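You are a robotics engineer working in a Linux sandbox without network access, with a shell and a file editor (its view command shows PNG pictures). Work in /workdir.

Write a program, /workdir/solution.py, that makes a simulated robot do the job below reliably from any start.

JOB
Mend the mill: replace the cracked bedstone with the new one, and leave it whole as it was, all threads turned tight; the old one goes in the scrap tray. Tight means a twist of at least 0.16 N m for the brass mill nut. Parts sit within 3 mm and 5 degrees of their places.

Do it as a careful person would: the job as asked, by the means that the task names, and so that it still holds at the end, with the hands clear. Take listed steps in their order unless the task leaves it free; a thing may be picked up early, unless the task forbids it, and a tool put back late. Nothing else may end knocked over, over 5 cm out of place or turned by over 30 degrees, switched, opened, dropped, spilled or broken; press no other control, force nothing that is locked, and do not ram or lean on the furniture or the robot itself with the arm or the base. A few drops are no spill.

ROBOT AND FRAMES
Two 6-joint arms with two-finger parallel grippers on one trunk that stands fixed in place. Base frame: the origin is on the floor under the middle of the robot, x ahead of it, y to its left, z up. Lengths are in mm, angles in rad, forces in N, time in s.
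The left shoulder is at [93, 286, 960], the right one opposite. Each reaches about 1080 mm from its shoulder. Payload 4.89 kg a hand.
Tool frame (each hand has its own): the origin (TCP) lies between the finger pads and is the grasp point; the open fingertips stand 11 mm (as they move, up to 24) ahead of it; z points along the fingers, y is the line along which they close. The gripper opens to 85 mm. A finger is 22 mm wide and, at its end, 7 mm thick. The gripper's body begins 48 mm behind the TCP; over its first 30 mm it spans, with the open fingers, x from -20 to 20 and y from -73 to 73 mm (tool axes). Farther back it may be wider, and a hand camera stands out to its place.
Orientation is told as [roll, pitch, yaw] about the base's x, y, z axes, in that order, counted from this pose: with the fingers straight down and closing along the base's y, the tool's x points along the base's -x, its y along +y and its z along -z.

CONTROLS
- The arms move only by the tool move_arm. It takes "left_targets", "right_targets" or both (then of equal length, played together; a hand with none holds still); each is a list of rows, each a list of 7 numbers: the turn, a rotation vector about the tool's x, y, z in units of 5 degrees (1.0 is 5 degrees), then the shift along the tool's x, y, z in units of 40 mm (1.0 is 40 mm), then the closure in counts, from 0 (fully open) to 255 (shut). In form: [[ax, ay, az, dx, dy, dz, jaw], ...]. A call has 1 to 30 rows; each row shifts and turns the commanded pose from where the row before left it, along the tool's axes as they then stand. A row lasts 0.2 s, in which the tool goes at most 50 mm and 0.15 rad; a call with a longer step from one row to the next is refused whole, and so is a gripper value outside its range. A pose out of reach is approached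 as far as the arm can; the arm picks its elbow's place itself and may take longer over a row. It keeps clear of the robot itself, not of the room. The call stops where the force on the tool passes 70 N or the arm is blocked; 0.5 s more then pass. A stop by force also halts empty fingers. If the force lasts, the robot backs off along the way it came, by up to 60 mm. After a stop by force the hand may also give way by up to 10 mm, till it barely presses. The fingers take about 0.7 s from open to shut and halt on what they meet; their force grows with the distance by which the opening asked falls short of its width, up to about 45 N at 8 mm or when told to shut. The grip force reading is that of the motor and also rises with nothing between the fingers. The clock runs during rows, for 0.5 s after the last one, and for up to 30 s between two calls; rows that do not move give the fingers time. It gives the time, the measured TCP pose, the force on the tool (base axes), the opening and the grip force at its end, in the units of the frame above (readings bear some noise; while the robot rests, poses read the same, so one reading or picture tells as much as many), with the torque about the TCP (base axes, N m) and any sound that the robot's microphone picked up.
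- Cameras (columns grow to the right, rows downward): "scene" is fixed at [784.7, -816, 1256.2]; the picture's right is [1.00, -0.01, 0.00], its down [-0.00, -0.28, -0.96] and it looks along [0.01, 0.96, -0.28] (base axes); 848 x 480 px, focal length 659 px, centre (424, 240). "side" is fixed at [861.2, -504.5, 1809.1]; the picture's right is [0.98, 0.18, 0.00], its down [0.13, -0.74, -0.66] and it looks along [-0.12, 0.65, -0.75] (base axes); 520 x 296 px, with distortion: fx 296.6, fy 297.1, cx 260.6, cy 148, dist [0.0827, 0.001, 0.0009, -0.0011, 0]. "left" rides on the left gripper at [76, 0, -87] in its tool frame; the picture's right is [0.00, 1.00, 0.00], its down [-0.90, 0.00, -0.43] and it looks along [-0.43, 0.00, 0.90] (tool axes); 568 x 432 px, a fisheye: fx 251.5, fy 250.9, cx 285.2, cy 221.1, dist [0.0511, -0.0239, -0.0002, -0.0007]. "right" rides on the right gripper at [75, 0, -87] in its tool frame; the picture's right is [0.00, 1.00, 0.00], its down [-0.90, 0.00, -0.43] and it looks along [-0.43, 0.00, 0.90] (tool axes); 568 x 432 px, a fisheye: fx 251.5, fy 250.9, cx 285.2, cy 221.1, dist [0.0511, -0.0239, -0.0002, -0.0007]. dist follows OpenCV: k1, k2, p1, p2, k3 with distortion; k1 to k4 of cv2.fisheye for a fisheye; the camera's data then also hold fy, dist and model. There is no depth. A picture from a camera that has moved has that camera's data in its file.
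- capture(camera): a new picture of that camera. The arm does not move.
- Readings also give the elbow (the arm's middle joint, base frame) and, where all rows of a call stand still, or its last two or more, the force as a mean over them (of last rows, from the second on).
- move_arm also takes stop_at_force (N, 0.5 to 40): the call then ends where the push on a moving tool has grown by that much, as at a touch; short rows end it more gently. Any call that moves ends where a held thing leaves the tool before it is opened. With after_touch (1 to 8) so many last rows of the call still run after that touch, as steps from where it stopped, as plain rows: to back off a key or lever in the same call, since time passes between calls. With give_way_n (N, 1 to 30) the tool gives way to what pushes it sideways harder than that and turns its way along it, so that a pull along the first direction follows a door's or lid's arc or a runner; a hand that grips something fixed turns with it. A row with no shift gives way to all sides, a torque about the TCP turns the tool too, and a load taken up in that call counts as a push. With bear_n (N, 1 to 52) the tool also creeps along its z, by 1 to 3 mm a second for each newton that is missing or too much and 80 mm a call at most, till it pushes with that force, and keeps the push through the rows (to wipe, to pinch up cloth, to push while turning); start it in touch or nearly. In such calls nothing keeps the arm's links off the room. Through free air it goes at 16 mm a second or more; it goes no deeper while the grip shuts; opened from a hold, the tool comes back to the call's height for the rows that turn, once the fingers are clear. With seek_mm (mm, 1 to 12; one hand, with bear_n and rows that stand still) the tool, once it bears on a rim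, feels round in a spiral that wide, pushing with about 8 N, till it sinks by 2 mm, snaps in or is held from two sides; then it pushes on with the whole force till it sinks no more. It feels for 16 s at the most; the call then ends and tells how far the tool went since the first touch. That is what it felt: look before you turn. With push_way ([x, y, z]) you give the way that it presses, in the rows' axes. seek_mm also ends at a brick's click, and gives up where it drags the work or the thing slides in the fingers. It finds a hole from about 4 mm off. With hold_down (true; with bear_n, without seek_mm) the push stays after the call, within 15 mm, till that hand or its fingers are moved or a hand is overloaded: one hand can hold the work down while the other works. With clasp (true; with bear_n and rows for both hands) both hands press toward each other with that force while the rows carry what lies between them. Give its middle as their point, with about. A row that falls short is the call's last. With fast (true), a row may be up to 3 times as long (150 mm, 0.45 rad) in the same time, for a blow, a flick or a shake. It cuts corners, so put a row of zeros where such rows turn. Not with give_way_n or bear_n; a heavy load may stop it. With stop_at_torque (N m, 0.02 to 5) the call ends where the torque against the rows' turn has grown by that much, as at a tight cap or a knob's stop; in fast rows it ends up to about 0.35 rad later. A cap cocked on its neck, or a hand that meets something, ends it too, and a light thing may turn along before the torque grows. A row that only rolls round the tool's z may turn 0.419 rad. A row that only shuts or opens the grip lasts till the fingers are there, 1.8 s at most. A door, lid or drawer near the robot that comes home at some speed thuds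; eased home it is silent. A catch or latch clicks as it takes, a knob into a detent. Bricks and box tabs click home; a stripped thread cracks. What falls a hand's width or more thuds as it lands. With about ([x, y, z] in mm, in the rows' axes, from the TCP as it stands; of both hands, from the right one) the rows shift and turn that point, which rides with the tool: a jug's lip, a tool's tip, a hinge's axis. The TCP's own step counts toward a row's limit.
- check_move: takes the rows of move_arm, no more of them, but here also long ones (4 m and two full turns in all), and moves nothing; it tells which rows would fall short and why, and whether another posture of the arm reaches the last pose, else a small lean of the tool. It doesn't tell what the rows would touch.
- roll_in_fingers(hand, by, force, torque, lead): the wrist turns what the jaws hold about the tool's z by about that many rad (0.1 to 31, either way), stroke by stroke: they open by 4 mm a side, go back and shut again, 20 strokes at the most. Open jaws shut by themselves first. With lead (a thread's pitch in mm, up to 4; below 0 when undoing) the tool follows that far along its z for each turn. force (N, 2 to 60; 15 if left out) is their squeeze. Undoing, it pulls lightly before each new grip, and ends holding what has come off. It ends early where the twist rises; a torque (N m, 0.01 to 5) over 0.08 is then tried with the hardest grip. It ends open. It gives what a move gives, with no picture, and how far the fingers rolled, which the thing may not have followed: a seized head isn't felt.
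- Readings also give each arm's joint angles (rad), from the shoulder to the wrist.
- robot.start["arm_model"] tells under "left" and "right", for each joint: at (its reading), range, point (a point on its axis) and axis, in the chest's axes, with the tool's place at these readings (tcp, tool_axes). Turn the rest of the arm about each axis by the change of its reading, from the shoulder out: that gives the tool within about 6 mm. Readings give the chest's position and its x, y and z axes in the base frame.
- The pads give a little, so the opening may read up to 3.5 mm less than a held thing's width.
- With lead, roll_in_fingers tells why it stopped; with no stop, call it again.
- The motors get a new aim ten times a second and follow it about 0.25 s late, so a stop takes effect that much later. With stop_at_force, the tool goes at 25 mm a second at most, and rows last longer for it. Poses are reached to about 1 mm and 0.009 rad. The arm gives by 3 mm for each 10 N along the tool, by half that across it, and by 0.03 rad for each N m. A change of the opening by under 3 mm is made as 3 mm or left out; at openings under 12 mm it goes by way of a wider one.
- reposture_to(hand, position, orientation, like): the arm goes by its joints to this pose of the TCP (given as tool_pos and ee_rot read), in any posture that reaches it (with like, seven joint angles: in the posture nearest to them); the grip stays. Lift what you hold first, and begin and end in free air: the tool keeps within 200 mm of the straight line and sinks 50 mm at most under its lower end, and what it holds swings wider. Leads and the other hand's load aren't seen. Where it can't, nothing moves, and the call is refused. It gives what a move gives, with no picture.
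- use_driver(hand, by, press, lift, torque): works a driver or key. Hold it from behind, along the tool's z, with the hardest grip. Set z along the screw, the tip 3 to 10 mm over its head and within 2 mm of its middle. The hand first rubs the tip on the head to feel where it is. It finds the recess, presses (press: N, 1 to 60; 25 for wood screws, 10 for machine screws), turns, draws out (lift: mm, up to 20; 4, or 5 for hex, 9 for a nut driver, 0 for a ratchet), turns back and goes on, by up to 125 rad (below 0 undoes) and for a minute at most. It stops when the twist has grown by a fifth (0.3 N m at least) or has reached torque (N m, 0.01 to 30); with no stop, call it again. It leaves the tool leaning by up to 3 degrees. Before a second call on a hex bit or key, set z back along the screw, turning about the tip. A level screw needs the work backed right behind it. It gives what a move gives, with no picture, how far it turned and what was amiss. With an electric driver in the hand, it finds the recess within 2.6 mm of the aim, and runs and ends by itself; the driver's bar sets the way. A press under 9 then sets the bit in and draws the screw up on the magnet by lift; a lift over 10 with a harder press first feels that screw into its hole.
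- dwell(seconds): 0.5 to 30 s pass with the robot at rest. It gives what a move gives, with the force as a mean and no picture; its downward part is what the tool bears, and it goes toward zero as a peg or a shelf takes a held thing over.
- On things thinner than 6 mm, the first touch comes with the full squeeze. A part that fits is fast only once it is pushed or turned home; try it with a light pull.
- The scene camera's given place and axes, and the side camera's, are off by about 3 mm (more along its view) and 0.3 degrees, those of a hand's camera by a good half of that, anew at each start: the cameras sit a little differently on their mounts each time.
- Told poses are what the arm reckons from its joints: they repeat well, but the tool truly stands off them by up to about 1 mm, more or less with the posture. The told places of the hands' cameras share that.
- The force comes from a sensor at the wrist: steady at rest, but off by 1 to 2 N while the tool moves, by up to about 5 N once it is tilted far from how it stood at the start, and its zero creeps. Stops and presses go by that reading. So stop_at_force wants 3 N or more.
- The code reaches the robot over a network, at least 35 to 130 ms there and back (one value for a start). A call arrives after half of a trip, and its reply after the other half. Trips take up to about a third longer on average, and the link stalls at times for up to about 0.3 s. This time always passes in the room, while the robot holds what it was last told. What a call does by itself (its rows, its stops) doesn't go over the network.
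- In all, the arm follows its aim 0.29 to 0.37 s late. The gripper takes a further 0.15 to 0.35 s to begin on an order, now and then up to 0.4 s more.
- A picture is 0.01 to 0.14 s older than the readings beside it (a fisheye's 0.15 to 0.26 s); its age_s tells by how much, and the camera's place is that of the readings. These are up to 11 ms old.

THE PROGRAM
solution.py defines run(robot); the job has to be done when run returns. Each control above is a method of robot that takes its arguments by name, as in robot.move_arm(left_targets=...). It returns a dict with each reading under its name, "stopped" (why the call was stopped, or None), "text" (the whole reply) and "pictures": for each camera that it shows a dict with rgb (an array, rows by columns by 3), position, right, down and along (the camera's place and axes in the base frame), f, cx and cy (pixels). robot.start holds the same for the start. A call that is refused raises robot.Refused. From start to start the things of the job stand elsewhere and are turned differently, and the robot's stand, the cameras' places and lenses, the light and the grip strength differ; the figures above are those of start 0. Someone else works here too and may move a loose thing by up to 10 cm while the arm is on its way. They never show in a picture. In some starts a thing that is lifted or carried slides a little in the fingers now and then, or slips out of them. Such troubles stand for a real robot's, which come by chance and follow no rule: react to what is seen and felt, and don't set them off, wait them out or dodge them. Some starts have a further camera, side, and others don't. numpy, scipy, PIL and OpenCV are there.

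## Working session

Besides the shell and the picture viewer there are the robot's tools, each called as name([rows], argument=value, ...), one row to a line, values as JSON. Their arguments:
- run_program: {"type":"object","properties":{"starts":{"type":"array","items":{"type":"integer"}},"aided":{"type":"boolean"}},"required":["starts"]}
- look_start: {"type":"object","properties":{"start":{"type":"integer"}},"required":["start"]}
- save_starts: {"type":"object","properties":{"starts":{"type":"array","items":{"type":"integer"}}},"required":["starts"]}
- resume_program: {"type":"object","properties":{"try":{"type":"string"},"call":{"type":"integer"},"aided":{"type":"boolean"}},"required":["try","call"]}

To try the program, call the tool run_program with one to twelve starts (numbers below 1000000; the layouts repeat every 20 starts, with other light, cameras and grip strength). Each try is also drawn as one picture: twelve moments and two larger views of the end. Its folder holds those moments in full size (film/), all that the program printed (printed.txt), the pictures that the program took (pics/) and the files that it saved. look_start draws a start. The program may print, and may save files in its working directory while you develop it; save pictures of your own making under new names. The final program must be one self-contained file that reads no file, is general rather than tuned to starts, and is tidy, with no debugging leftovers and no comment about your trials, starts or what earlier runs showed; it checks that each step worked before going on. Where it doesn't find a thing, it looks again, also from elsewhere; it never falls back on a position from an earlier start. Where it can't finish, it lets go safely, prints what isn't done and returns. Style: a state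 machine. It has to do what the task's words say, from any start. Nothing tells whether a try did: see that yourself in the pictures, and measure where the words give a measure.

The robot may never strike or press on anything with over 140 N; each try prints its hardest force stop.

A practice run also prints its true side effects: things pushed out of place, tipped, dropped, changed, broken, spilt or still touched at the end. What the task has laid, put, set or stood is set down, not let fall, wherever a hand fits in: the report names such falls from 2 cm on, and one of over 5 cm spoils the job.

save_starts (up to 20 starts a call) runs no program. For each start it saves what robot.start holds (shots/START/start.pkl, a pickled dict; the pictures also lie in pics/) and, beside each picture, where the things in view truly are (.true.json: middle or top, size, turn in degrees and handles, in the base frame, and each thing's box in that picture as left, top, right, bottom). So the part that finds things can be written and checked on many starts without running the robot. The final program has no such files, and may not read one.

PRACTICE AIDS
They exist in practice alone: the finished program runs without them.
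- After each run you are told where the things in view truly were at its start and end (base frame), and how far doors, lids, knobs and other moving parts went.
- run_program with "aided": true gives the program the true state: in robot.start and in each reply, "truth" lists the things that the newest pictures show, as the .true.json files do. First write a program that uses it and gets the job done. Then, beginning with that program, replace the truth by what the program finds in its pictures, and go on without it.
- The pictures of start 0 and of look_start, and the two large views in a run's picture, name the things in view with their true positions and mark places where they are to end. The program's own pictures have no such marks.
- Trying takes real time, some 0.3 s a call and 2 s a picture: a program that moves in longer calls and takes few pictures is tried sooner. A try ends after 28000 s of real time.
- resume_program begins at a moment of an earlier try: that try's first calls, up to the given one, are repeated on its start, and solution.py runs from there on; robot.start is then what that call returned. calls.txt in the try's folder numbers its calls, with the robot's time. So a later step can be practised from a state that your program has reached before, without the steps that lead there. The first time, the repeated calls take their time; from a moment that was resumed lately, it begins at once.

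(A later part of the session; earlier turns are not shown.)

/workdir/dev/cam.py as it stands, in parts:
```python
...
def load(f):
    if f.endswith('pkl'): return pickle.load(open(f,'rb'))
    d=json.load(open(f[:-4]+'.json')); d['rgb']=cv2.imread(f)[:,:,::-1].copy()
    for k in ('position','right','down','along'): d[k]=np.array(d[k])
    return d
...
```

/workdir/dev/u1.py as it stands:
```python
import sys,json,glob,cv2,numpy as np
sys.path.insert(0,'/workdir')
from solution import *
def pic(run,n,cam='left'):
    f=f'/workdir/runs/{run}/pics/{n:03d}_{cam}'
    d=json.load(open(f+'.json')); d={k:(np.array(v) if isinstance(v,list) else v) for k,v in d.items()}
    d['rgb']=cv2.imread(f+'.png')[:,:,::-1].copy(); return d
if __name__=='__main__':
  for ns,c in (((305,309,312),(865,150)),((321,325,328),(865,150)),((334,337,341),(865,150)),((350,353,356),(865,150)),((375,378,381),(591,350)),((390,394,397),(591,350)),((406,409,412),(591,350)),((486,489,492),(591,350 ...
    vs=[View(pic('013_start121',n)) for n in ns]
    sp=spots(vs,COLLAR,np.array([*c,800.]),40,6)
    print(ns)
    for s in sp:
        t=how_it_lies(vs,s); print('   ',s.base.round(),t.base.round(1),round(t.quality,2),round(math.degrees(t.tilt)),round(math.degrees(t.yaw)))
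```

```bash
cd /workdir && cat dev/src/10_shapes.py
```

```text
"""Mend the pigment mill: swap its cracked bedstone for the new one.

The mill is a stack of parts on an upright spindle, closed by a brass nut. One hand takes the
stack apart, parks the parts on clear wood, lays the cracked stone in the scrap tray and builds
the stack up again on the new stone. Lengths are in mm, angles in rad, forces in N.
"""
import itertools
import math
from dataclasses import dataclass, replace
from enum import Enum, auto

import cv2
import numpy as np
from scipy import ndimage
from scipy.optimize import least_squares
from scipy.spatial import ConvexHull
from scipy.spatial.transform import Rotation

UP = np.array([0.0, 0.0, 1.0])


class Trouble(Exception):
    """A step didn't come off as it should."""


# ---------------------------------------------------------------- the things of the job

@dataclass(frozen=True)
class Shape:
    """A kind of thing. Heights count from its own underside; `seat` counts from the bench."""
    name: str
    colour: str
    radius: float
    height: float
    wall: float = None          # where the wall that has the top's colour begins, if it has one
    bore: float = 0.0
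    seat: float = 0.0           # height of the underside when the part is on the mill
    grip: float = 19.5          # height of the point between the finger pads in a grip
    lean: float = 0.0           # how the hand leans to keep its body off the spindle
    waist: float = 11.0         # height at which it is taken to set it on its feet
    rests: tuple = (18, 90)     # tilts, in degrees, at which it can come to lie and then looks different


SPINDLE_TOP = 168.0
SPINDLE_RADIUS = 5.0
THREAD_PITCH = 1.25
THREAD_LENGTH = 7.5
CRANK_ARM = 62.0
CRANK_ARM_WIDTH = 12.0
CRANK_ARM_HEIGHT = 8.0
KNOB_RADIUS = 10.0
KNOB_HEIGHT = 44.0
FOOT_RADIUS = 66.0
HOPPER_FOOT = 16.0
NUT_BOSS = 8.0
TRAY_HALF = np.array([64.0, 54.0])
TRAY_WALL = 3.0
TRAY_FLOOR = 4.0
NOMINAL_BENCH = 800.0
STONE_LEAN = 0.75

MILL = Shape("mill", "pale", 59.0, 44.0)
TRAY = Shape("scrap tray", "blue", 85.0, 20.0, wall=7.0)
OLD_STONE = Shape("cracked bedstone", "grey", 28.0, 22.0, wall=0.0, bore=5.0, seat=40.0, lean=STONE_LEAN)
NEW_STONE = Shape("new bedstone", "white", 28.0, 22.0, bore=5.0, seat=40.0, lean=STONE_LEAN)
RUNNER = Shape("runner stone", "pink", 28.0, 22.0, bore=5.0, seat=62.0, grip=19.0, lean=STONE_LEAN)
HOPPER = Shape("hopper", "copper", 27.0, 34.0, wall=25.0, bore=5.0, seat=84.0, grip=34.5, waist=30.0,
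               rests=(20, 66, 160, 180))
COLLAR = Shape("collar", "steel", 12.0, 14.0, bore=5.0, seat=118.0, waist=7.0, rests=(90,))
CRANK = Shape("crank", "green", 13.0, 22.0, wall=0.0, bore=5.0, seat=132.0, grip=20.5, waist=29.0, rests=(86, -86))
NUT = Shape("nut", "brass", 15.0, 16.0, wall=6.0, bore=4.5, seat=155.0, rests=(90, 180))
WORN_STACK = [OLD_STONE, RUNNER, HOPPER, COLLAR, CRANK, NUT]
MENDED_STACK = [NEW_STONE, *WORN_STACK[1:]]


def heading(angle):
    """Level unit vectors at these angles about the vertical."""
    return np.stack([np.cos(angle), np.sin(angle), np.zeros_like(angle, dtype=float)], -1)


def wrap(angle):
    return (angle + math.pi) % math.tau - math.pi


def apart(a, b):
    """Level distance between points."""
    return np.linalg.norm(np.asarray(a)[..., :2] - np.asarray(b)[..., :2], axis=-1)


def ring(radius, height, count=48):
    return radius * heading(np.linspace(0, math.tau, count, endpoint=False)) + height * UP


def contour(body, eye, count):
    """Evenly spread points round a convex body as it is seen from above, and the contour's direction at each."""
    flat = (body - eye)[:, :2] / (eye - body)[:, 2:]
    corners = ConvexHull(flat).vertices
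    loop = np.r_[corners, corners[0]]
    length = np.r_[0, np.cumsum(np.linalg.norm(np.diff(flat[loop], axis=0), axis=1))]
    marks = np.linspace(0, length[-1], count, endpoint=False)
    points = np.column_stack([np.interp(marks, length, values) for values in body[loop].T])
    return points, np.roll(points, -1, 0) - np.roll(points, 1, 0)


@dataclass(frozen=True, eq=False)
class Thing:
    """A shape standing upright; `base` is the point under its axis."""
    shape: Shape
    base: np.ndarray
    yaw: float = 0.0
    quality: float = 0.0
    tilt: float = 0.0

    @property
    def gleams(self):
        """Whether it shows by a strip of light alone, as the polished collar does on its side."""
        return self.shape is COLLAR and self.tilt != 0

    def gap(self, points):
        """Level distance of points from the thing's footprint, negative inside it."""
        offset = points[..., :2] - self.base[:2]
        cos, sin = math.cos(self.yaw), math.sin(self.yaw)
        along, across = offset @ [cos, sin], offset @ [-sin, cos]
        if self.shape is TRAY:
            return np.maximum(abs(along) - TRAY_HALF[0], abs(across) - TRAY_HALF[1])
        gap = np.hypot(along, across) - self.shape.radius
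        if self.shape is CRANK:
            arm = np.hypot(along - np.clip(along, 0, CRANK_ARM), across) - CRANK_ARM_WIDTH / 2
            return np.minimum(gap, arm)
        return gap

    def posts(self):
        """Upright cylinders that hold the thing, each as (base, radius, height)."""
        if self.shape is MILL:
            return [(self.base, FOOT_RADIUS, MILL.height), (self.base, SPINDLE_RADIUS, SPINDLE_TOP)]
        posts = [(self.base, self.shape.radius, self.shape.height)]
        if self.shape is CRANK:
            arm = CRANK_ARM * heading(self.yaw)
            posts += [(self.base + arm * share, CRANK_ARM_WIDTH / 2 + 2, CRANK_ARM_HEIGHT) for share in (0.35, 0.6)]
            posts.append((self.base + arm, KNOB_RADIUS, KNOB_HEIGHT))
        return posts

    def bodies(self):
        """Convex pieces of the thing, each as points on it."""
        if self.shape is TRAY:
            rim = self.outline(self.base)[0][0]
            return [np.vstack([rim, rim - TRAY.height * UP])]
        return [base + np.vstack([ring(radius, 0.0, 16), ring(radius, height, 16)])
                for base, radius, height in self.posts()]

    def distance(self, points):
        """How far the points are from the thing and from the space under it; of the tray, from its walls."""
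        if self.shape is TRAY:
            prisms = [(abs(self.gap(points)), self.base[2] + TRAY.height)]
        else:
            prisms = [(apart(points, base) - radius, base[2] + height) for base, radius, height in self.posts()]
        return np.min([np.hypot(np.maximum(gap, 0), np.maximum(points[..., 2] - top, 0)) for gap, top in prisms], 0)

    def outline(self, eye):
        """Contours seen from `eye`, each as (points, directions with the inside on their left, colour inside)."""
        shape = self.shape
        along, across = heading(self.yaw), heading(self.yaw + math.pi / 2)
        if shape is TRAY:
            spread = np.linspace(-0.8, 0.8, 12)[:, None]
            sides = [(sign * a, half, b * other) for sign in (1, -1)
                     for a, b, (half, other) in ((along, across, TRAY_HALF), (across, along, TRAY_HALF[::-1]))]
            edge = np.vstack([out * half + spread * run for out, half, run in sides])
            outward = np.repeat([out for out, _, _ in sides], len(spread), 0)
        else:
            outward = ring(1.0, 0.0)
            if shape is CRANK:
                outward = outward[outward @ along < 0.6]
            edge = shape.radius * outward
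        top = np.full(len(edge), shape.height)
        foot = top if shape.wall is None else np.full(len(edge), shape.wall)
        if shape is CRANK:
            run = np.linspace(shape.radius + 5, CRANK_ARM - KNOB_RADIUS - 3, 14)[:, None] * along
            sides = np.repeat([across, -across], len(run), 0)
            edge = np.vstack([edge, np.vstack([run, run]) + sides * CRANK_ARM_WIDTH / 2])
            outward = np.vstack([outward, sides])
            top, foot = np.r_[top, [CRANK_ARM_HEIGHT] * len(sides)], np.r_[foot, [0.0] * len(sides)]
        wall_shows = np.sum((eye - self.base - edge) * outward, 1) > 0
        edge = self.base + edge + np.where(wall_shows, foot, top)[:, None] * UP
        contours = [(edge, np.cross(UP, outward), shape.colour)]
        if shape.bore:
            contours.append((*contour(self.base + ring(shape.bore, shape.height, 24), eye, 24), "shade"))
        return contours


def solids(shape):
    """Convex pieces of a part that have its colour, each as points on it, in the part's own axes."""
    def turned(*rings):
        return np.vstack([ring(radius, height, 24) for radius, height in rings])

    top = shape.radius, shape.height
    if shape is HOPPER:
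        return [turned((HOPPER_FOOT, 0.0), (shape.radius, shape.wall), top)]
    if shape is NUT:
        return [turned((NUT_BOSS, 0.0), (shape.radius, shape.wall), top)]
    pieces = [turned((shape.radius, 0.0), top)]
    if shape is CRANK:
        half = CRANK_ARM_WIDTH / 2
        pieces.append(np.array([*itertools.product((0.0, CRANK_ARM + half), (-half, half), (0.0, CRANK_ARM_HEIGHT))]))
    return pieces


class Fallen(Thing):
    """A part after a fall, tipped by `tilt` about its own x axis; `base` is the point under its waist."""

    def placed(self, points):
        """Points in the part's own axes, in the base frame."""
        points, turn = np.atleast_2d(points), Rotation.from_euler("xz", [self.tilt, self.yaw])
        turned = turn.apply(np.vstack([points, *solids(self.shape)]) - self.shape.waist * UP)
        return self.base + turned[:len(points)] - turned[len(points):, 2].min() * UP

    def on_axis(self, height):
        return self.placed(height * UP)[0]

    def gleam(self, eye):
        """Points on that strip of a lying part's polished wall which mirrors the room, where the rest mirrors wood."""
        ends, across = [self.on_axis(0.0), self.on_axis(self.shape.height)], heading(self.yaw)
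        sight = eye - ends[0]
        angles = math.atan2(sight @ across, sight[2]) / 2 + np.linspace(-0.75, 0.75, 7)[:, None]
        return np.vstack([end + self.shape.radius * (np.sin(angles) * across + np.cos(angles) * UP) for end in ends])

    def outline(self, eye):
        shape = self.shape
        if self.gleams:
            return [(*contour(self.gleam(eye), eye, 40), shape.colour)]
        contours = [(*contour(self.placed(piece), eye, 40), shape.colour) for piece in solids(shape)]
        foot, top = self.on_axis(0.0), self.on_axis(shape.height)
        facing = (top - foot) @ (eye - top) / (shape.height * np.linalg.norm(eye - top))
        if abs(facing) > 0.5:
            bore = ring(shape.bore, shape.height if facing > 0 else 0.0, 12)
            contours.append((*contour(self.placed(bore), eye, 12), "shade"))
        return contours
```

```bash
cd /workdir && cat dev/src/30_arm.py
```

```text
# ---------------------------------------------------------------- the hand's shape and the arm's reach

FULL_OPENING = 85.3
PADS_AHEAD = 8.0        # from the TCP to the middle of the pads when they hold a part
PAD_HALF_WIDTH = 11.0
UPPER_ARM = 425.0
FOREARM = 392.0
WRIST_ASIDE = 134.0     # how far the wrist runs beside the plane of the arm's links
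WRIST_LINK = 100.0
WRIST_BEHIND = 242.0    # from the wrist's centre to the TCP
ROLL_RANGE = 2.75       # how far the last joint is turned either way


def fingertip(opening):
    """How far the fingertips stand ahead of the TCP: their links swing forward as they close."""
    return math.sqrt(57.15 ** 2 - (opening / 2 - 5.2) ** 2) - 32.2


def hand_bodies(opening):
    """Convex pieces of the gripper that its camera can see, as points in the tool frame."""
    half, tip = opening / 2, fingertip(opening)

    def slab(*sections):
        corners = [[(x, y, z) for x in (-depth, depth) for y in span] for depth, span, z in sections]
        return np.vstack([np.linspace(a, b, 5).reshape(-1, 3) for a, b in zip(corners, corners[1:])])

    pad = slab((11.5, (half - 1, half + 8), tip), (14, (half - 1, half + 14), tip - 38))
    links = slab((20, (half - 2, half + 32), tip - 36), (20, (2, 75), -70), (20, (2, 75), -95))
    return [pad, links, pad * [1, -1, 1], links * [1, -1, 1], slab((20, (-42, 42), -47), (38, (-42, 42), -90))]


def fingertip_corners(opening):
    return np.array([(x, y * (opening / 2 + 4), fingertip(opening) - 5) for x in (-6, 6) for y in (-1, 1)])


def hand_balls(opening):
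    """Balls that hold the gripper and its camera, as rows of (x, y, z, radius) in the tool frame."""
    half, tip = opening / 2, fingertip(opening)
    finger = np.array([(0, half + 6, tip - 22, 13), (0, half + 14, tip - 46, 20), (0, 48, -68, 26)])
    body = [(0, 0, -88, 42), (0, 0, -135, 42), (0, 0, -185, 42), (80, 0, -99, 26), (-42, 0, -99, 26)]
    return np.vstack([np.c_[fingertip_corners(opening), [7] * 4], finger, finger * [1, -1, 1, 1], body])


@dataclass(frozen=True, eq=False)
class Pose:
    """The TCP's place, the way that the hand faces, and how far its fingers lean that way.

    Place and azimuth may be arrays of many poses."""
    point: np.ndarray
    azimuth: float
    lean: float = 0.0

    @property
    def axes(self):
        ahead, cos, sin = heading(self.azimuth), math.cos(self.lean), math.sin(self.lean)
        return np.stack([-cos * ahead - sin * UP, np.cross(UP, ahead), sin * ahead - cos * UP], -1)

    def placed(self, points):
        """Points of the tool frame, in the base frame."""
        return self.point[..., None, :] + np.einsum("...ij,kj->...ki", self.axes, points)

    def shifted(self, by):
        return replace(self, point=self.point + by)

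    def at_height(self, height):
        return self.shifted((height - self.point[2]) * UP)

    def towards(self, other, share):
        mix = lambda a, b: a + share * (b - a)
        return Pose(mix(self.point, other.point), mix(self.azimuth, other.azimuth), mix(self.lean, other.lean))


@dataclass(frozen=True, eq=False)
class Grasp:
    """How the hand holds a part: the point of the part's axis that is `height` over its base is at `point`, in the
    tool frame. Where only one azimuth of the hand suits, `turn` is the part's yaw past it."""
    shape: Shape
    lean: float
    width: float
    height: float
    point: np.ndarray
    turn: float = None
    play: float = 0.0       # how much narrower than `width` the part may turn out to be

    @property
    def wide(self):
        return self.width + 16

    def pose(self, base, azimuth):
        held = Pose(base + self.height * UP, azimuth, self.lean)
        return held.shifted(-held.axes @ self.point)


def usual_grasp(shape):
    return Grasp(shape, shape.lean, 2 * shape.radius, shape.grip, np.array([0.0, 0.0, PADS_AHEAD]))


def fitting_grasps(shape):
    """Grasps in which a part goes onto the spindle or off it; the crank's arm has to run between the fingers."""
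    return [replace(usual_grasp(shape), turn=turn) for turn in ((0.0, math.pi) if shape is CRANK else (None,))]


def spare_grasps(shape):
    """Further grasps on a part that stands on the bench: with another lean, or on the crank's knob."""
    if shape is not CRANK:
        return [replace(usual_grasp(shape), lean=lean) for lean in (0.0, 0.35, STONE_LEAN) if lean != shape.lean]
    return [Grasp(shape, 0.0, 2 * KNOB_RADIUS, KNOB_HEIGHT - 6, CRANK_ARM * heading(-turn) + PADS_AHEAD * UP, turn)
            for turn in np.arange(4) * math.pi / 2]


def waist_height(shape, tilt):
    return Fallen(shape, np.zeros(3), tilt=tilt).on_axis(shape.waist)[2]


def fallen_grasp(part, side, lean, room_after=15.0):
    """A grasp across a fallen part's axis from one side, with the pads' lowest corner off the bench.

    Leaning the other way, that corner hangs `room_after` under the part's waist. The crank is taken by its knob."""
    shape, height, sin = part.shape, waist_height(part.shape, part.tilt), math.sin(lean)
    width, aside = (2 * KNOB_RADIUS, CRANK_ARM) if shape is CRANK else (2 * shape.radius, 0.0)
    room = min(height - 2, 12)
    off_middle = (room_after - room) * sin
    from_tip = (room - PAD_HALF_WIDTH * abs(sin) + off_middle * sin) / math.cos(lean)
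    point = np.array([off_middle, -side * aside, fingertip(width) - from_tip])
    return Grasp(shape, lean, width, height, point, side * math.pi / 2 if part.tilt % math.pi else None)


def tipping_grasps(part, side):
    """The grasps in which a fallen part is taken up, and set down tipped back by up to a quarter turn."""
    angle = np.clip(part.tilt, -math.pi / 2, math.pi / 2)
    after = waist_height(part.shape, part.tilt - angle)
    take = fallen_grasp(part, side, -side * angle / 2, min(after + 1, 15))
    return take, replace(take, lean=-take.lean, height=after)


def carrying_grasps(part):
    """Grasps in which a fallen part can be carried elsewhere: across its axis, anyhow, or by the crank's arm."""
    grasps = [fallen_grasp(part, side, lean) for side in (1, -1) for lean in (0.0, 0.35, STONE_LEAN)]
    if abs(math.sin(part.tilt)) < 0.4:
        return [replace(grasp, turn=None) for grasp in grasps]
    if part.shape is not CRANK:
        narrow, broad = sorted((2 * part.shape.radius, part.shape.height))
        return grasps + [replace(grasp, turn=None, width=broad + 3, play=broad + 3 - narrow) for grasp in grasps[:3]]
    along, aside = CRANK_ARM / 2, (CRANK_ARM_HEIGHT / 2 - CRANK.waist) * math.sin(part.tilt)
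    return grasps + [replace(grasps[0], width=CRANK_ARM_HEIGHT, turn=turn,
                             point=np.array([side * along, side * aside, fingertip(CRANK_ARM_HEIGHT) - 11]))
                     for side, turn in ((1, 0.0), (-1, math.pi))]


class Arm:
    """The geometry of one arm."""

    def __init__(self, name, start):
        self.name = name
        self.side = 1 if name == "left" else -1
        self.root = start["chest position"] + np.array(start["arm_model"][name]["point"][0]) @ start["chest axes"]

    def radial(self, point):
        """The azimuth at which the hand faces straight along the arm at this point."""
        offset = point - self.root
        aside = np.arcsin(WRIST_ASIDE / np.maximum(apart(point, self.root), WRIST_ASIDE))
        return np.arctan2(offset[..., 1], offset[..., 0]) + self.side * aside

    def unwind(self, point, azimuth):
        """The same azimuth, counted so that the last joint gets there without passing its stop."""
        return self.radial(point) + wrap(azimuth - self.radial(point))

    def wrist(self, pose):
        """The wrist's centre, the end of the forearm, and the azimuth of the links' plane."""
        fingers = pose.axes[..., 2]
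        centre = pose.point - WRIST_BEHIND * fingers
        plane = self.radial(centre)
        normal = heading(plane + math.pi / 2)
        link = np.cross(fingers, normal)
        link /= np.linalg.norm(link, axis=-1, keepdims=True)
        return centre, centre - WRIST_LINK * link + self.side * WRIST_ASIDE * normal, plane

    def slack(self, pose):
        """How much farther the arm could stretch in this pose."""
        return UPPER_ARM + FOREARM - np.linalg.norm(self.wrist(pose)[1] - self.root, axis=-1)

    def within_reach(self, pose):
        """The pose, drawn toward the arm's root as far as it has to be."""
        while self.slack(pose) < 6:
            pose = pose.shifted(-4 * heading(self.wrist(pose)[2]))
        return pose

    def balls(self, pose, opening):
        """Centres and radii of balls that hold the hand, the wrist and the lower forearm."""
        hand = hand_balls(opening)
        centre, end, plane = self.wrist(pose)
        bend = end - self.side * WRIST_ASIDE * heading(plane + math.pi / 2)
        up_arm = self.root + 150 * UP - end
        up_arm /= np.linalg.norm(up_arm, axis=-1, keepdims=True)
        wrist = [centre, (centre + bend) / 2, *np.linspace(bend, end, 4)[:-1]]
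        forearm = np.linspace(end, end + 240 * up_arm, 7)
        centres = np.concatenate([pose.placed(hand[:, :3]), np.stack([*wrist, *forearm], -2)], -2)
        return centres, np.r_[hand[:, 3], [48.0] * len(wrist), [64.0] * len(forearm)]
```

```bash
cd /workdir && cat dev/src/20_vision.py
```

```text
# ---------------------------------------------------------------- seeing

def ramp(value, low, high):
    return np.clip((value - low) / (high - low), 0.0, 1.0)


# How well a pixel suits a colour, from its log redness, blueness and lightness against the bench's wood.
COLOURS = {
    "wood": lambda r, b, l: ramp(np.hypot(r, 0.75 * (b - 0.01)), 0.12, 0.06) * ramp(l, 0.48, 0.3),
    "pale": lambda r, b, l: ramp(b, 0.08, 0.2) * ramp(r, -0.36, -0.28) * ramp(l, -0.45, 0.15),
    "white": lambda r, b, l: ramp(b, 0.08, 0.2) * ramp(r, -0.4, -0.32) * ramp(r, -0.06, -0.14) * ramp(l, 0.05, 0.6),
    "grey": lambda r, b, l: ramp(b, 0.06, 0.2) * ramp(r, -0.4, -0.3) * ramp(l, 0.6, 0.3),
    "steel": lambda r, b, l: ramp(b - r, 0.08, 0.36) * ramp(r, -0.4, -0.3),
    "pink": lambda r, b, l: ramp(b, 0.06, 0.2) * ramp(r, -0.2, -0.1) * ramp(l, -0.6, 0.0),
    "copper": lambda r, b, l: ramp(r, 0.1, 0.3),
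    "brass": lambda r, b, l: np.maximum(ramp(b, -0.08, -0.3) * ramp(r, 0.35, 0.2), ramp(l, 0.55, 0.85)),
    "green": lambda r, b, l: ramp(r, -0.18, -0.34) * ramp(b, 0.46, 0.38),
    "blue": lambda r, b, l: ramp(b, 0.25, 0.42) * ramp(r, -0.25, -0.38),
    "shade": lambda r, b, l: -l / 0.7,
}


class View:
    """A picture with the place and lens of its camera."""

    def __init__(self, picture):
        self.picture = picture
        self.remount(np.zeros(6))
        rgb = cv2.GaussianBlur(picture["rgb"].astype(np.float32), (0, 0), 0.7) + 6
        tone = np.log(np.dstack([rgb[..., 0] / rgb[..., 1], rgb[..., 2] / rgb[..., 1], rgb.mean(2)]))
        woody = (abs(tone[..., 0] - 0.25) < 0.14) & (abs(tone[..., 1] + 0.36) < 0.15) & (tone[..., 2] > 3.3)
        self.tone = tone - (np.median(tone[woody], 0) if woody.sum() > 500 else np.float32([0.25, -0.34, 4.5]))
        self.covered = np.zeros(rgb.shape[:2], np.uint8)
        if picture.get("model") == "fisheye":
            rows, columns = np.indices(self.covered.shape)
            self.covered[np.hypot(columns - picture["cx"], rows - picture["cy"]) > 0.48 * rgb.shape[1]] = 1
        self.paints = {}

    def remount(self, mount):
        """Correct the told place by a shift and a turn, both in the camera's own axes."""
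        told = np.array([self.picture[axis] for axis in ("right", "down", "along")], float)
        self.eye = self.picture["position"] + mount[:3] @ told
        self.axes = Rotation.from_rotvec(mount[3:]).as_matrix().T @ told

    def project(self, points):
        lens = self.picture
        x, y, z = np.moveaxis((points - self.eye) @ self.axes.T, -1, 0)
        if lens.get("model") == "fisheye":
            off = np.hypot(x, y) + 1e-9
            angle = np.minimum(np.arctan2(off, z), 1.5)
            scale = angle * np.polyval([*lens["dist"][::-1], 1.0], angle ** 2) / off
            u, v = x * scale, y * scale
        else:
            u, v = x / np.maximum(z, 1.0), y / np.maximum(z, 1.0)
            if "dist" in lens:
                k1, k2, p1, p2, k3 = lens["dist"]
                r2 = np.minimum(u * u + v * v, 4.0)
                gain = 1 + r2 * (k1 + r2 * (k2 + r2 * k3))
                u, v = (u * gain + 2 * p1 * u * v + p2 * (r2 + 2 * u * u),
                        v * gain + 2 * p2 * u * v + p1 * (r2 + 2 * v * v))
        return np.stack([lens["cx"] + lens["f"] * u, lens["cy"] + lens.get("fy", lens["f"]) * v], -1)

    def silhouette(self, bodies):
        """Mask of the pixels that these convex bodies, each given by points on it, take up."""
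        mask = np.zeros_like(self.covered)
        for points in bodies:
            pixels = np.clip(self.project(points), -3000, 3000).round().astype(np.int32)
            cv2.fillConvexPoly(mask, cv2.convexHull(pixels), 1)
        return cv2.dilate(mask, np.ones((5, 5), np.uint8))

    def cover(self, bodies):
        """From now on, leave out what these bodies hide."""
        self.covered |= self.silhouette(bodies)
        self.paints.clear()

    def paint(self, colour):
        """How well each pixel suits the colour; NaN where the view is covered."""
        if colour not in self.paints:
            tone = cv2.GaussianBlur(self.tone, (0, 0), 1.0) if colour in ("pink", "wood") else self.tone
            paint = cv2.GaussianBlur(COLOURS[colour](*np.moveaxis(tone, -1, 0)).astype(np.float32), (0, 0), 0.8)
            self.paints[colour] = np.where(self.covered, np.float32("nan"), paint)
        return self.paints[colour]

    def read(self, colour, points):
        return sample(self.paint(colour), self.project(points))


def sample(image, pixels):
    """Interpolated values of a one-channel image; NaN outside it."""
    flat = np.clip(pixels, -9, 9999).reshape(-1, 2).astype(np.float32)
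    padded = np.vstack([flat, np.zeros((-len(flat) % 512, 2), np.float32)]).reshape(-1, 512, 2)
    values = cv2.remap(image, padded, None, cv2.INTER_LINEAR, borderValue=math.nan)
    return values.ravel()[:len(flat)].reshape(pixels.shape[:-1])


def known_mean(values, axis, least=0.0):
    """Mean of the values that are known, as if at least that share of them were, the rest being zero."""
    count = np.maximum(np.isfinite(values).sum(axis), max(least * np.shape(values)[axis], 1))
    return np.nansum(values, axis) / count


def plane_grid(centre, span, cell):
    """Level square grid of points about `centre`, indexed [x, y]."""
    steps = np.arange(-round(span / cell), round(span / cell) + 1) * cell
    return centre + np.stack([*np.meshgrid(steps, steps, indexing="ij"), np.zeros((len(steps),) * 2)], -1)


def peaks(score, count, spacing):
    """Indices of the highest local maxima."""
    tops = np.argwhere((score == ndimage.maximum_filter(score, spacing)) & (score > score.min()))
    return [tuple(tops[i]) for i in np.argsort(-score[tuple(tops.T)])[:count]]


def contrasts(view, thing, moves):
    """Colour step across each contour point, for each small move (dx, dy, dz, dyaw) of the thing."""
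    found = []
    for points, directions, colour in thing.outline(view.eye):
        pixels = view.project(points)
        tangent = view.project(points + 0.1 * directions) - pixels
        normal = tangent[:, ::-1] * [-1, 1] / (np.linalg.norm(tangent, axis=1, keepdims=True) + 1e-9)
        swing = np.cross(UP, points - thing.base)
        slopes = np.array([(view.project(points + 0.01 * way) - pixels) / 0.01 for way in (*np.eye(3), swing)])
        moved = pixels + np.tensordot(moves, slopes, 1)
        paint = view.paint(colour)
        found.append(np.clip(sample(paint, moved - 1.6 * normal) - sample(paint, moved + 1.6 * normal), -1, 1))
    return np.hstack(found)


def best_move(views, thing, moves):
    """The thing after that move which fits the pictures best; its quality is the mean colour step on its outline."""
    score = known_mean(np.hstack([contrasts(view, thing, moves) for view in views]), 1, 0.6 / len(views))
    best = np.argmax(score - 1e-6 * np.abs(moves).sum(1))
    return replace(thing, base=thing.base + moves[best, :3], yaw=thing.yaw + moves[best, 3], quality=float(score[best]))


def align(views, thing, step=2.0, free_height=False):
    """Slide the thing's outline onto the pictures."""
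    taps = np.arange(-3, 4)
    lying = thing.tilt % math.pi and not thing.gleams
    turns = taps / 55 if thing.shape in (TRAY, CRANK) else taps / 30 if lying else [0]
    grid = np.array(list(itertools.product(taps, taps, taps if free_height else [0], turns)))
    for size in (step, step / 2, step / 4, 0.2):
        thing = best_move(views, thing, grid * size)
    return thing


def spots(views, shape, centre, span, count=4):
    """Upright shapes on the level of `centre`, within `span` of it, where the pictures have such patches of colour."""
    cell = 4.0 if shape in (TRAY, MILL) else 2.0
    level = {TRAY: 14.0, CRANK: 12.0}.get(shape, shape.height)
    grid = plane_grid(centre + level * UP, span + shape.radius + 20, cell)
    patch = plane_grid(np.zeros(3), 20 + (CRANK_ARM + 10 if shape is CRANK else shape.radius), cell)
    yaws = {TRAY: np.arange(12) * math.pi / 12, CRANK: np.arange(32) * math.tau / 32}.get(shape, [0.0])
    paints = np.array([view.read(shape.colour, grid) for view in views])
    seen, paint = np.float32(np.isfinite(paints).sum(0)), np.nansum(paints, 0)

    def share(region):
        kernel = np.float32(region) / region.sum()
        blur = lambda image: cv2.filter2D(image, -1, kernel, borderType=cv2.BORDER_CONSTANT)
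        return blur(paint) / np.maximum(blur(seen), 0.6)

    scores = []
    for yaw in yaws:
        gap = Thing(shape, np.zeros(3), yaw).gap(patch)
        inside = (gap < 0) & (gap > -22) if shape is MILL else gap < 0
        scores.append(share(inside) - share((gap > 4) & (gap < 16)))
    score = np.where(apart(grid, centre) <= span, np.max(scores, 0), -1.0)
    return [Thing(shape, grid[i] - level * UP, yaws[np.argmax([s[i] for s in scores])])
            for i in peaks(score, count, 9) if score[i] > 0.12]


def best_of(things):
    return max(things, key=lambda thing: thing.quality, default=None)


def locate(views, shape, centre, span):
    """The best match for an upright shape, or None."""
    return best_of(align(views, spot) for spot in spots(views, shape, centre, span))


def streak_yaw(views, part):
    """The yaw of a lying polished part, by the streaks of light that run along its axis."""
    yaws, angles = np.radians(np.arange(0, 180, 5.0))[:, None, None], np.linspace(-0.9, 0.9, 15)[:, None, None]
    wall = part.shape.radius * (np.sin(angles) * heading(yaws) + (1 + np.cos(angles)) * UP)
    lines = part.base + wall + np.linspace(-3, 3, 7)[:, None] * heading(yaws + math.pi / 2)
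    unevenness = known_mean(np.hstack([view.read("shade", lines).std(-1) for view in views]), 1)
    return float(yaws.flat[np.argmin(unevenness)])


def how_it_lies(views, spot):
    """The best match near this spot for a part that may lie in any way; a near tie counts as upright."""
    shape, taps = spot.shape, np.arange(-15.0, 16.0, 2.5)
    shifts = np.array(list(itertools.product(taps, taps, [0], [0])))
    found = []
    for tilt in np.radians([0, *shape.rests]):
        yaws = np.arange(20) * math.tau / 20 if tilt % math.pi else [0.0]
        tries = []
        for yaw in spot.yaw + np.linspace(-0.3, 0.3, 5) if shape is CRANK else yaws:
            part = Fallen(shape, spot.base, yaw, tilt=tilt)
            centring = (spot.base - part.on_axis(shape.height / 2)) * [1, 1, 0]
            tries.append(best_move(views, replace(part, base=spot.base + centring), shifts))
        part = align(views, best_of(tries), step=1.0)
        found.append(align(views, replace(part, yaw=streak_yaw(views, part)), step=1.0) if part.gleams else part)
    best, upright = best_of(found), found[0]
    return best if best.quality > upright.quality + 0.03 else Thing(shape, upright.base, upright.yaw, upright.quality)


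def mill_candidates(views, bench):
    """Places where the pictures show the mill's bands of colour over one another, likeliest first."""
    grid = plane_grid(np.array([700.0, 0.0, bench]), 800, 8.0)[45:-45]
    bands = (("wood", 88, 0), ("green", 63, 9), ("pale", 48, 42), ("copper", 24, 107))
    score = np.zeros(grid.shape[:2])
    for view in views:
        towards = np.arctan2(view.eye[1] - grid[..., 1], view.eye[0] - grid[..., 0])
        arc = heading(towards[..., None] + np.linspace(-1.1, 1.1, 5))
        shares = [known_mean(view.read(colour, grid[:, :, None] + radius * arc + height * UP), -1)
                  for colour, radius, height in bands]
        score += np.prod(np.array(shares) + 0.05, 0) ** 0.5
    return [grid[i] for i in peaks(ndimage.gaussian_filter(score, 1.0), 4, 15)]


def crank_yaw(views, mill):
    """The way that the crank points on the mill, by the green of its arm."""
    base = mill.base + CRANK.seat * UP
    yaws = np.radians(np.arange(0, 360, 1.0))
    run = np.linspace(20, CRANK_ARM - 14, 12)[:, None]

    def strip(aside):
        points = base + run * heading(yaws)[:, None] + aside * heading(yaws + math.pi / 2)[:, None] + 3 * UP
        return known_mean(np.hstack([view.read("green", points) for view in views]), 1)

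    half = CRANK_ARM_WIDTH / 2
    score = (strip(half - 2) + strip(2 - half) - strip(half + 4) - strip(-half - 4)) / 2
    return wrap(yaws[np.argmax(ndimage.gaussian_filter1d(score, 2.0, mode="wrap"))])


def calibrate(views, mill, height_doubt):
    """Fit the camera's mounting error and the mill's place to where the views show the dish and the nut.

    Returns the mounting error and the mill; the views are corrected by it."""
    marks = []
    for view in views:
        for shape, seat in ((MILL, 0.0), (NUT, NUT.seat)):
            found = align([view], Thing(shape, mill.base + seat * UP), free_height=shape is MILL)
            if found.quality > 0.35:
                marks.append((view, seat + shape.height, view.project(found.base + shape.height * UP)))

    def misfit(x):
        for view in views:
            view.remount(x[:6] * [1, 1, 1, 0.001, 0.001, 0.001])
        errors = [(view.project(mill.base + x[6:] + height * UP) - pixel) / 0.7 for view, height, pixel in marks]
        return np.concatenate([*errors, x / [1.5, 1.5, 2.5, 5, 5, 5, 20, 20, height_doubt]])

    x = least_squares(misfit, np.zeros(9), loss="soft_l1").x
    misfit(x)
    return x[:6] * [1, 1, 1, 0.001, 0.001, 0.001], replace(mill, base=mill.base + x[6:])
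```

```bash
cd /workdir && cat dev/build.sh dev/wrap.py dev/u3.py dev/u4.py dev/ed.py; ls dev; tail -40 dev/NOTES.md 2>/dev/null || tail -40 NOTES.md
```

```text
#!/bin/bash
# build.sh [dev [extra.py]]: concatenate src/*.py (and the dev wrapper) into solution.py
cd /workdir/dev; cat src/*.py > ../solution.py; [ "$1" = dev ] && cat wrap.py $2 >> ../solution.py
python3 -m py_compile ../solution.py && wc -l ../solution.py; awk 'length>120{print FILENAME": "FNR" too long"}' src/*.py


# ======== development wrapper (never in the final program)
import pickle as _pk, traceback as _tb
_LOG = []
class _Spy:
    def __init__(s, r): s._r = r; s.start = r.start; s.Refused = r.Refused; _pk.dump(dict(r.start), open('start.pkl', 'wb'))
    def __getattr__(s, n):
        f = getattr(s._r, n)
        def call(**k):
            rep = f(**k)
            _LOG.append(dict(kind='call', name=n, args=k, reply={a: b for a, b in rep.items() if a != 'pictures'}))
            return rep
        return call
def _plain(job):
    b = job.bench
    return dict(things={s.name: (t.base, t.yaw, t.quality, t.tilt) for s, t in b.things.items()} if b else {}, carried=job.turn,
                errand=job.errand and (job.errand.arm.name, job.errand.shape.name, job.errand.take.lean, job.errand.goal.name), mounts={n: h.mount for n, h in job.hands.items()}, hand=job.hand and job.hand.name)
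def _trace(name):
    f = getattr(Job, name)
    def g(job, *a, **k):
        _LOG.append(dict(kind='state', name=name, **_plain(job)))
        try: return f(job, *a, **k)
        except Trouble as e:
            _LOG.append(dict(kind='trouble', name=name, text=str(e), **_plain(job))); raise
    setattr(Job, name, g)
for _s in State:
    if hasattr(Job, _s.name.lower()): _trace(_s.name.lower())
def run(robot):
    job = Job(_Spy(robot))
    try: job.run()
    except Exception: print(_tb.format_exc()[-700:])
    finally:
        _LOG.append(dict(kind='state', name='end', **_plain(job))); _pk.dump(_LOG, open('log.pkl', 'wb'))
from u1 import *
import os
run=sys.argv[1]; m=np.array([float(sys.argv[2]),float(sys.argv[3]),800.])
ns=sorted(int(os.path.basename(f)[:3]) for f in glob.glob(f'/workdir/runs/{run}/pics/*_left.json'))[1:]
P={n:json.load(open(f'/workdir/runs/{run}/pics/{n:03d}_left.json'))['position'] for n in ns}
idx=[i for i,n in enumerate(ns) if np.linalg.norm(np.array(P[n])-P[ns[3]])<12]
for i in idx:
    grp=ns[i-3:i+2]; vs=[View(pic(run,n)) for n in grp]
    mount,mill=calibrate(vs,Thing(MILL,m),0.3)
    print(grp,round(math.degrees(crank_yaw(vs,mill)),1),mill.base.round(1))
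import pickle,glob,numpy as np
for r in sorted(glob.glob('/workdir/runs/01[012]*')):
    L=pickle.load(open(r+'/log.pkl','rb')); se=None; seq=[]; y0=None
    for e in L:
        if e['kind']!='call': se=e; continue
        T={t['name']:t for t in e['reply'].get('truth') or []}
        c=T.get('green crank'); m=T.get('green mill')
        if not c or not m: continue
        if y0 is None: y0=c['yaw']; m0=m['yaw']
        if se.get('errand') and 'new bedstone' in se['things'] and se['things']['new bedstone'][0][2]>830 and 945<c['centre'][2]<958 or se['name']=='inspect':
            k=(se['name'][:3]+':'+(se['errand'][1][:2] if se.get('errand') else ''),int((c['yaw']-y0+180)%360-180),c['tilt'])
            if not seq or seq[-1][1]!=k[1] or seq[-1][0]!=k[0]: seq.append(k)
    s=[]; last=None
    for a,b,t in seq:
        if b!=last: s.append(f'{a}{b:+d}(t{t})'); last=b
    print(r[-8:].split('t')[-1],' '.join(s),'mill',int(m['yaw']-m0) if m else '?')
def sub(f,a,b):
    f='/workdir/dev/src/'+f; s=open(f).read(); assert s.count(a)==1,(f,a,s.count(a)); open(f,'w').write(s.replace(a,b))
def between(f,a,b,new):
    f='/workdir/dev/src/'+f; s=open(f).read(); i=s.index(a); j=s.index(b,i); open(f,'w').write(s[:i]+new+s[j:])
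NOTES.md
acc.py
build.sh
cam.py
collar_cases.pkl
collars.pkl
crops.py
drops.pkl
e1.py
e2.py
e3.py
ed.py
fin.py
lg.py
mont.py
sab1.py
sab2.py
seq.py
short.sh
side1.py
side_cases.pkl
slips.py
sm.py
solution_run013.py
solution_run015.py
solution_run016.py
src
src_old1
src_old2
src_old3
src_old4
src_old5
src_old6
stats.py
t1.py
t10.py
t11.py
t12.py
t2.py
t3.py
t4.py
t5.py
t6.py
t7.py
t8.py
t9.py
u1.py
u10.py
u11.py
u12.py
u13.py
u14.py
u15.py
u16.py
u2.py
u3.py
u4.py
u5.py
u6.py
u7.py
u8.py
u9.py
vt.py
wrap.py
xlib.py
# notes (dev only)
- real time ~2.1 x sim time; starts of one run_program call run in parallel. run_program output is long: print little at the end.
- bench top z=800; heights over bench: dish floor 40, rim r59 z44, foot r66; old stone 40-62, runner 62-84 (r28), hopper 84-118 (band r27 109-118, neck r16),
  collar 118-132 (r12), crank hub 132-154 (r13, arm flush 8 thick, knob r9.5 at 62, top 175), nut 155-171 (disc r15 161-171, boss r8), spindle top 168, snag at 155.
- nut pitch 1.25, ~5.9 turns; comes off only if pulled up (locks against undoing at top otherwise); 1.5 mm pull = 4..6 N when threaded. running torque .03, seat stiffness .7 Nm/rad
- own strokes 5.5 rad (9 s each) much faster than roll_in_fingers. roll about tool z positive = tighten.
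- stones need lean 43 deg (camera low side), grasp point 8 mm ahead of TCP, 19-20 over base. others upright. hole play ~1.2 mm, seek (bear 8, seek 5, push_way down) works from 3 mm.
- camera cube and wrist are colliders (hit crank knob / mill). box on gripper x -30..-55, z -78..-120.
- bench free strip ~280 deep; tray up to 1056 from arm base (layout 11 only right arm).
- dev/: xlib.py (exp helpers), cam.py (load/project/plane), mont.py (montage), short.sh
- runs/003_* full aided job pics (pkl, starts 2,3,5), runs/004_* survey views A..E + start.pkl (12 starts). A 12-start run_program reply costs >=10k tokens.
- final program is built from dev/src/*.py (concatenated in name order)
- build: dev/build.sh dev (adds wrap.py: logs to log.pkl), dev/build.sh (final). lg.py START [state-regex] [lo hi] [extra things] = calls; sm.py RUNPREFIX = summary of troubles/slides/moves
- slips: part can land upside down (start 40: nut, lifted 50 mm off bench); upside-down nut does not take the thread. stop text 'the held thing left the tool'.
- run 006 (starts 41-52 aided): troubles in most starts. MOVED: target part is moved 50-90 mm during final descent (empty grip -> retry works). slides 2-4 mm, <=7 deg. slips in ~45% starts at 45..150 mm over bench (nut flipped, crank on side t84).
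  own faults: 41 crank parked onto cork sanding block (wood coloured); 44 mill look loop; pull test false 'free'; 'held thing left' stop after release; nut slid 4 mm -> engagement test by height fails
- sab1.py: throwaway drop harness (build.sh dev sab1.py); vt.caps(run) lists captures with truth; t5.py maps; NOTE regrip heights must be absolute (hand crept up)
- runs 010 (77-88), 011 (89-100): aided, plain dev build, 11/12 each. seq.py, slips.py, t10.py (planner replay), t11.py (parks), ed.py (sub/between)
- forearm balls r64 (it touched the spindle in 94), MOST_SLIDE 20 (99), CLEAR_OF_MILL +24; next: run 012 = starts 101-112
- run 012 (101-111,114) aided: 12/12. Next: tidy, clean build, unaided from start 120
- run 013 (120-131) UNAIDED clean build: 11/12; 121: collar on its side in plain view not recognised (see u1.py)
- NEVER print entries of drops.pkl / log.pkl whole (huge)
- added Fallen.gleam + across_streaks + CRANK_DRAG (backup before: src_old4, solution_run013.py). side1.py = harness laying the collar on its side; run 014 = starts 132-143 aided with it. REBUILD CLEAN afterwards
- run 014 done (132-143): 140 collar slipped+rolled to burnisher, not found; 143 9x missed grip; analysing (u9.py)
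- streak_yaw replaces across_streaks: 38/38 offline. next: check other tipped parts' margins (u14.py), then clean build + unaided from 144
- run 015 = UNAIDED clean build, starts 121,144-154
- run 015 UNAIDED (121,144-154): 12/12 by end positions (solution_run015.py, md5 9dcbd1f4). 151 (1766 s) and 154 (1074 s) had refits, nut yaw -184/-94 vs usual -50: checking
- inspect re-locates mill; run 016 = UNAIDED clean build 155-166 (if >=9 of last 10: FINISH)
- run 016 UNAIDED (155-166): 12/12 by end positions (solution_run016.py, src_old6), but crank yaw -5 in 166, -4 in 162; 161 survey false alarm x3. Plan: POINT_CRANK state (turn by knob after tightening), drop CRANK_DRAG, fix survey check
```

```bash
cd /workdir/dev && python3 u4.py 2>&1 | cut -c1-200
```

```text
77 thr:cr-1(t0) thr:nu+0(t5) scr:nu-1(t4) mill 0
78 thr:cr+1(t0) thr:cr+0(t4) thr:nu+1(t5) mill 1
79 thr:cr+0(t1) scr:nu-1(t3) mill 0
80 thr:cr+1(t0) scr:nu+0(t5) scr:nu-1(t4) mill 0
81 thr:cr-2(t0) thr:cr-1(t4) thr:nu+0(t4) scr:nu-1(t4) mill 0
82 thr:cr+1(t0) thr:cr+0(t4) thr:nu+1(t4) scr:nu+0(t5) scr:nu-1(t3) mill 0
83 thr:cr-1(t0) thr:cr-2(t4) scr:nu-1(t4) scr:nu-2(t3) mill 0
84  mill 0
85 thr:cr+1(t0) thr:cr+0(t4) scr:nu-1(t4) mill 0
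86 thr:cr+0(t5) scr:nu-1(t4) ins:-4(t4) mill 0
87 thr:cr-1(t0) scr:nu+0(t5) mill 0
88 thr:cr-1(t0) thr:nu+0(t4) scr:nu+1(t3) scr:nu+0(t3) mill 0
100 thr:cr+2(t0) scr:nu+1(t4) scr:nu+0(t5) scr:nu-1(t4) mill 0
89 thr:cr+1(t0) scr:nu+0(t4) mill 1
90 thr:cr-1(t0) scr:nu+0(t5) scr:nu-1(t4) scr:nu-2(t3) mill 0
91 thr:cr+0(t0) thr:cr+1(t4) scr:nu+0(t4) mill 0
92 thr:cr-1(t0) thr:cr+0(t5) scr:nu-1(t4) mill 0
93 thr:cr-1(t0) scr:nu+0(t5) scr:nu-1(t4) scr:nu-2(t3) mill 0
94 thr:cr+0(t0) thr:cr-1(t4) thr:nu+0(t5) scr:nu-1(t4) scr:nu-2(t3) mill 0
95 thr:cr+0(t0) thr:nu+1(t5) scr:nu+0(t5) scr:nu-1(t4) scr:nu-2(t4) mill 0
96 thr:cr-1(t1) thr:cr+0(t4) scr:nu-1(t4) mill 0
97 thr:cr+1(t0) thr:cr+0(t4) scr:nu-1(t4) mill 0
98 thr:cr-1(t0) thr:nu+0(t4) scr:nu+1(t5) scr:nu+0(t5) scr:nu-1(t3) mill 0
99  mill 0
101 thr:cr-3(t0) thr:cr-2(t4) thr:nu-1(t4) scr:nu+0(t5) scr:nu-1(t4) scr:nu-2(t3) mill 0
102 thr:cr-1(t0) thr:cr+0(t4) scr:nu-1(t4) mill 0
103 thr:cr-3(t0) thr:cr-2(t4) thr:nu-1(t5) scr:nu-2(t3) mill 0
104 thr:cr+0(t0) scr:nu-1(t4) mill 0
105 thr:cr+1(t1) thr:cr+0(t4) ins:-2(t3) mill 0
106 thr:cr-1(t0) scr:nu+0(t5) scr:nu-1(t5) scr:nu-2(t3) mill -1
107 thr:cr+1(t0) thr:nu+0(t5) scr:nu-1(t4) scr:nu+0(t3) scr:nu-1(t3) mill 0
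108 thr:cr+1(t0) thr:nu+0(t5) scr:nu-1(t3) scr:nu+0(t3) scr:nu-1(t3) scr:nu-2(t3) mill 0
109 thr:cr+2(t0) thr:cr+1(t4) thr:nu+0(t5) scr:nu-1(t3) mill 0
110 thr:cr-1(t0) thr:cr+0(t5) scr:nu-1(t4) scr:nu+0(t3) scr:nu-1(t3) mill 0
111 thr:cr+1(t0) thr:cr+0(t4) mill 0
114 thr:cr-1(t0) scr:nu+0(t5) scr:nu-1(t4) mill 0
```

```bash
cd /workdir/dev && cat u1.py | head -30; cat t10.py; ls ../runs | tail -40 | tr '\n' ' '; ls ../shots | tr '\n' ' '; python3 - <<'E'
import json,glob
f=sorted(glob.glob('/workdir/shots/6/pics/*scene*.true.json'))
d=json.load(open(f[0]))
for t in (d if isinstance(d,list) else d.get('things',d)):
    if 'crank' in str(t)[:60] or 'nut' in str(t)[:60] or 'mill' in str(t)[:40]: print(t)
E
```

```text
import sys,json,glob,cv2,numpy as np
sys.path.insert(0,'/workdir')
from solution import *
def pic(run,n,cam='left'):
    f=f'/workdir/runs/{run}/pics/{n:03d}_{cam}'
    d=json.load(open(f+'.json')); d={k:(np.array(v) if isinstance(v,list) else v) for k,v in d.items()}
    d['rgb']=cv2.imread(f+'.png')[:,:,::-1].copy(); return d
if __name__=='__main__':
  for ns,c in (((305,309,312),(865,150)),((321,325,328),(865,150)),((334,337,341),(865,150)),((350,353,356),(865,150)),((375,378,381),(591,350)),((390,394,397),(591,350)),((406,409,412),(591,350)),((486,489,492),(591,350)),((384,387),(591,350)),((331,),(865,150))):
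    vs=[View(pic('013_start121',n)) for n in ns]
    sp=spots(vs,COLLAR,np.array([*c,800.]),40,6)
    print(ns)
    for s in sp:
        t=how_it_lies(vs,s); print('   ',s.base.round(),t.base.round(1),round(t.quality,2),round(math.degrees(t.tilt)),round(math.degrees(t.yaw)))
# offline: the planner's choice in a logged state: t10.py RUN CALL
from vt import *
SH={s.name:s for s in [MILL,TRAY,NEW_STONE,*WORN_STACK]}
def mk(k,v): return (Fallen if v[3] else Thing)(SH[k],*v)
def planner(run,call):
    C,L=caps(run); se=[e for e in L if e['kind']=='state' and e['name']=='choose'][0]
    vs=[mkview(c,h=c['hand']) for n,s,c,_ in C[:5]]; del vs[1]
    for v in vs: v.remount(se['mounts'][se['hand']])
    B=Bench(vs,[mk(k,v) for k,v in se['things'].items()]); st=pickle.load(open(sorted(glob.glob('/workdir/runs/%s*'%run))[0]+'/start.pkl','rb'))
    n=0; cur=se
    for e in L:
        if e['kind']=='call': n+=1
        elif n<=call and e['name']=='choose': cur=e
    B.things={SH[k]:mk(k,v) for k,v in cur['things'].items()}
    B.stack=sorted([s for s in B.things if s is not MILL and apart(B.things[s].base,B.mill.base)<1],key=lambda s:s.seat)
    return Planner(B,*[Arm(n,st) for n in (('left','right') if se['hand']=='left' else ('right','left'))])
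def play(P,n=16):
    B=P.bench
    for _ in range(n):
        t0=time.time(); e=P.next_errand()
        if not e: print('done'); break
        print(e.arm.name,e.shape.name,e.goal.name,'lean %.2f>%.2f'%(e.take.lean,e.put.lean),'turn',e.take.turn,'cost %.1f'%e.cost,'%.1fs'%(time.time()-t0),end=' ')
        if not math.isfinite(e.cost): print(); break
        th=B.things[e.shape]; turn=th.yaw-P.pick(e.arm,e.take).azimuth; B.take(e.shape)
        h={Goal.MILL:lambda:P.fit(e.put,turn),Goal.TRAY:lambda:P.scrap(e.arm,e.put),Goal.BENCH:lambda:P.park(e.arm,e.put,e.onward,turn)}[e.goal]()
        tilt=th.tilt-(np.clip(th.tilt,-math.pi/2,math.pi/2) if e.take is not e.put else 0)
        B.note((Fallen if tilt else Thing)(e.shape,h.base,h.azimuth+turn,tilt=tilt)); print(h.base,'%.1f'%h.strain)
        if e.goal is Goal.MILL: B.stack.append(e.shape)
if __name__=='__main__': play(planner(sys.argv[1],int(sys.argv[2])),int(sys.argv[3]) if len(sys.argv)>3 else 16)
013_start128 013_start129 013_start130 013_start131 014_start132 014_start133 014_start134 014_start135 014_start136 014_start137 014_start138 014_start139 014_start140 014_start141 014_start142 014_start143 015_start121 015_start144 015_start145 015_start146 015_start147 015_start148 015_start149 015_start150 015_start151 015_start152 015_start153 015_start154 016_start155 016_start156 016_start157 016_start158 016_start159 016_start160 016_start161 016_start162 016_start163 016_start164 016_start165 016_start166 0 1 10 11 12 13 14 15 16 17 18 19 2 3 4 5 6 7 8 9 {'name': 'green mill', 'centre': [779.0, 186.0, 884.0], 'size': [132.0, 132.0, 168.0], 'yaw': -75.0, 'tilt': 0, 'foot_top_z': [800.0, 968.0], 'box': [394, 301, 473, 349]}
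{'name': 'green crank', 'centre': [787.0, 156.0, 953.0], 'size': [87.0, 26.0, 44.0], 'yaw': -75.0, 'tilt': 3, 'foot_top_z': [929.0, 977.0], 'box': [426, 241, 456, 271]}
{'name': 'brass mill nut', 'centre': [779.0, 186.0, 963.0], 'size': [30.0, 30.0, 16.0], 'yaw': -75.0, 'tilt': 0, 'foot_top_z': [955.0, 971.0], 'box': [424, 233, 443, 246]}
```

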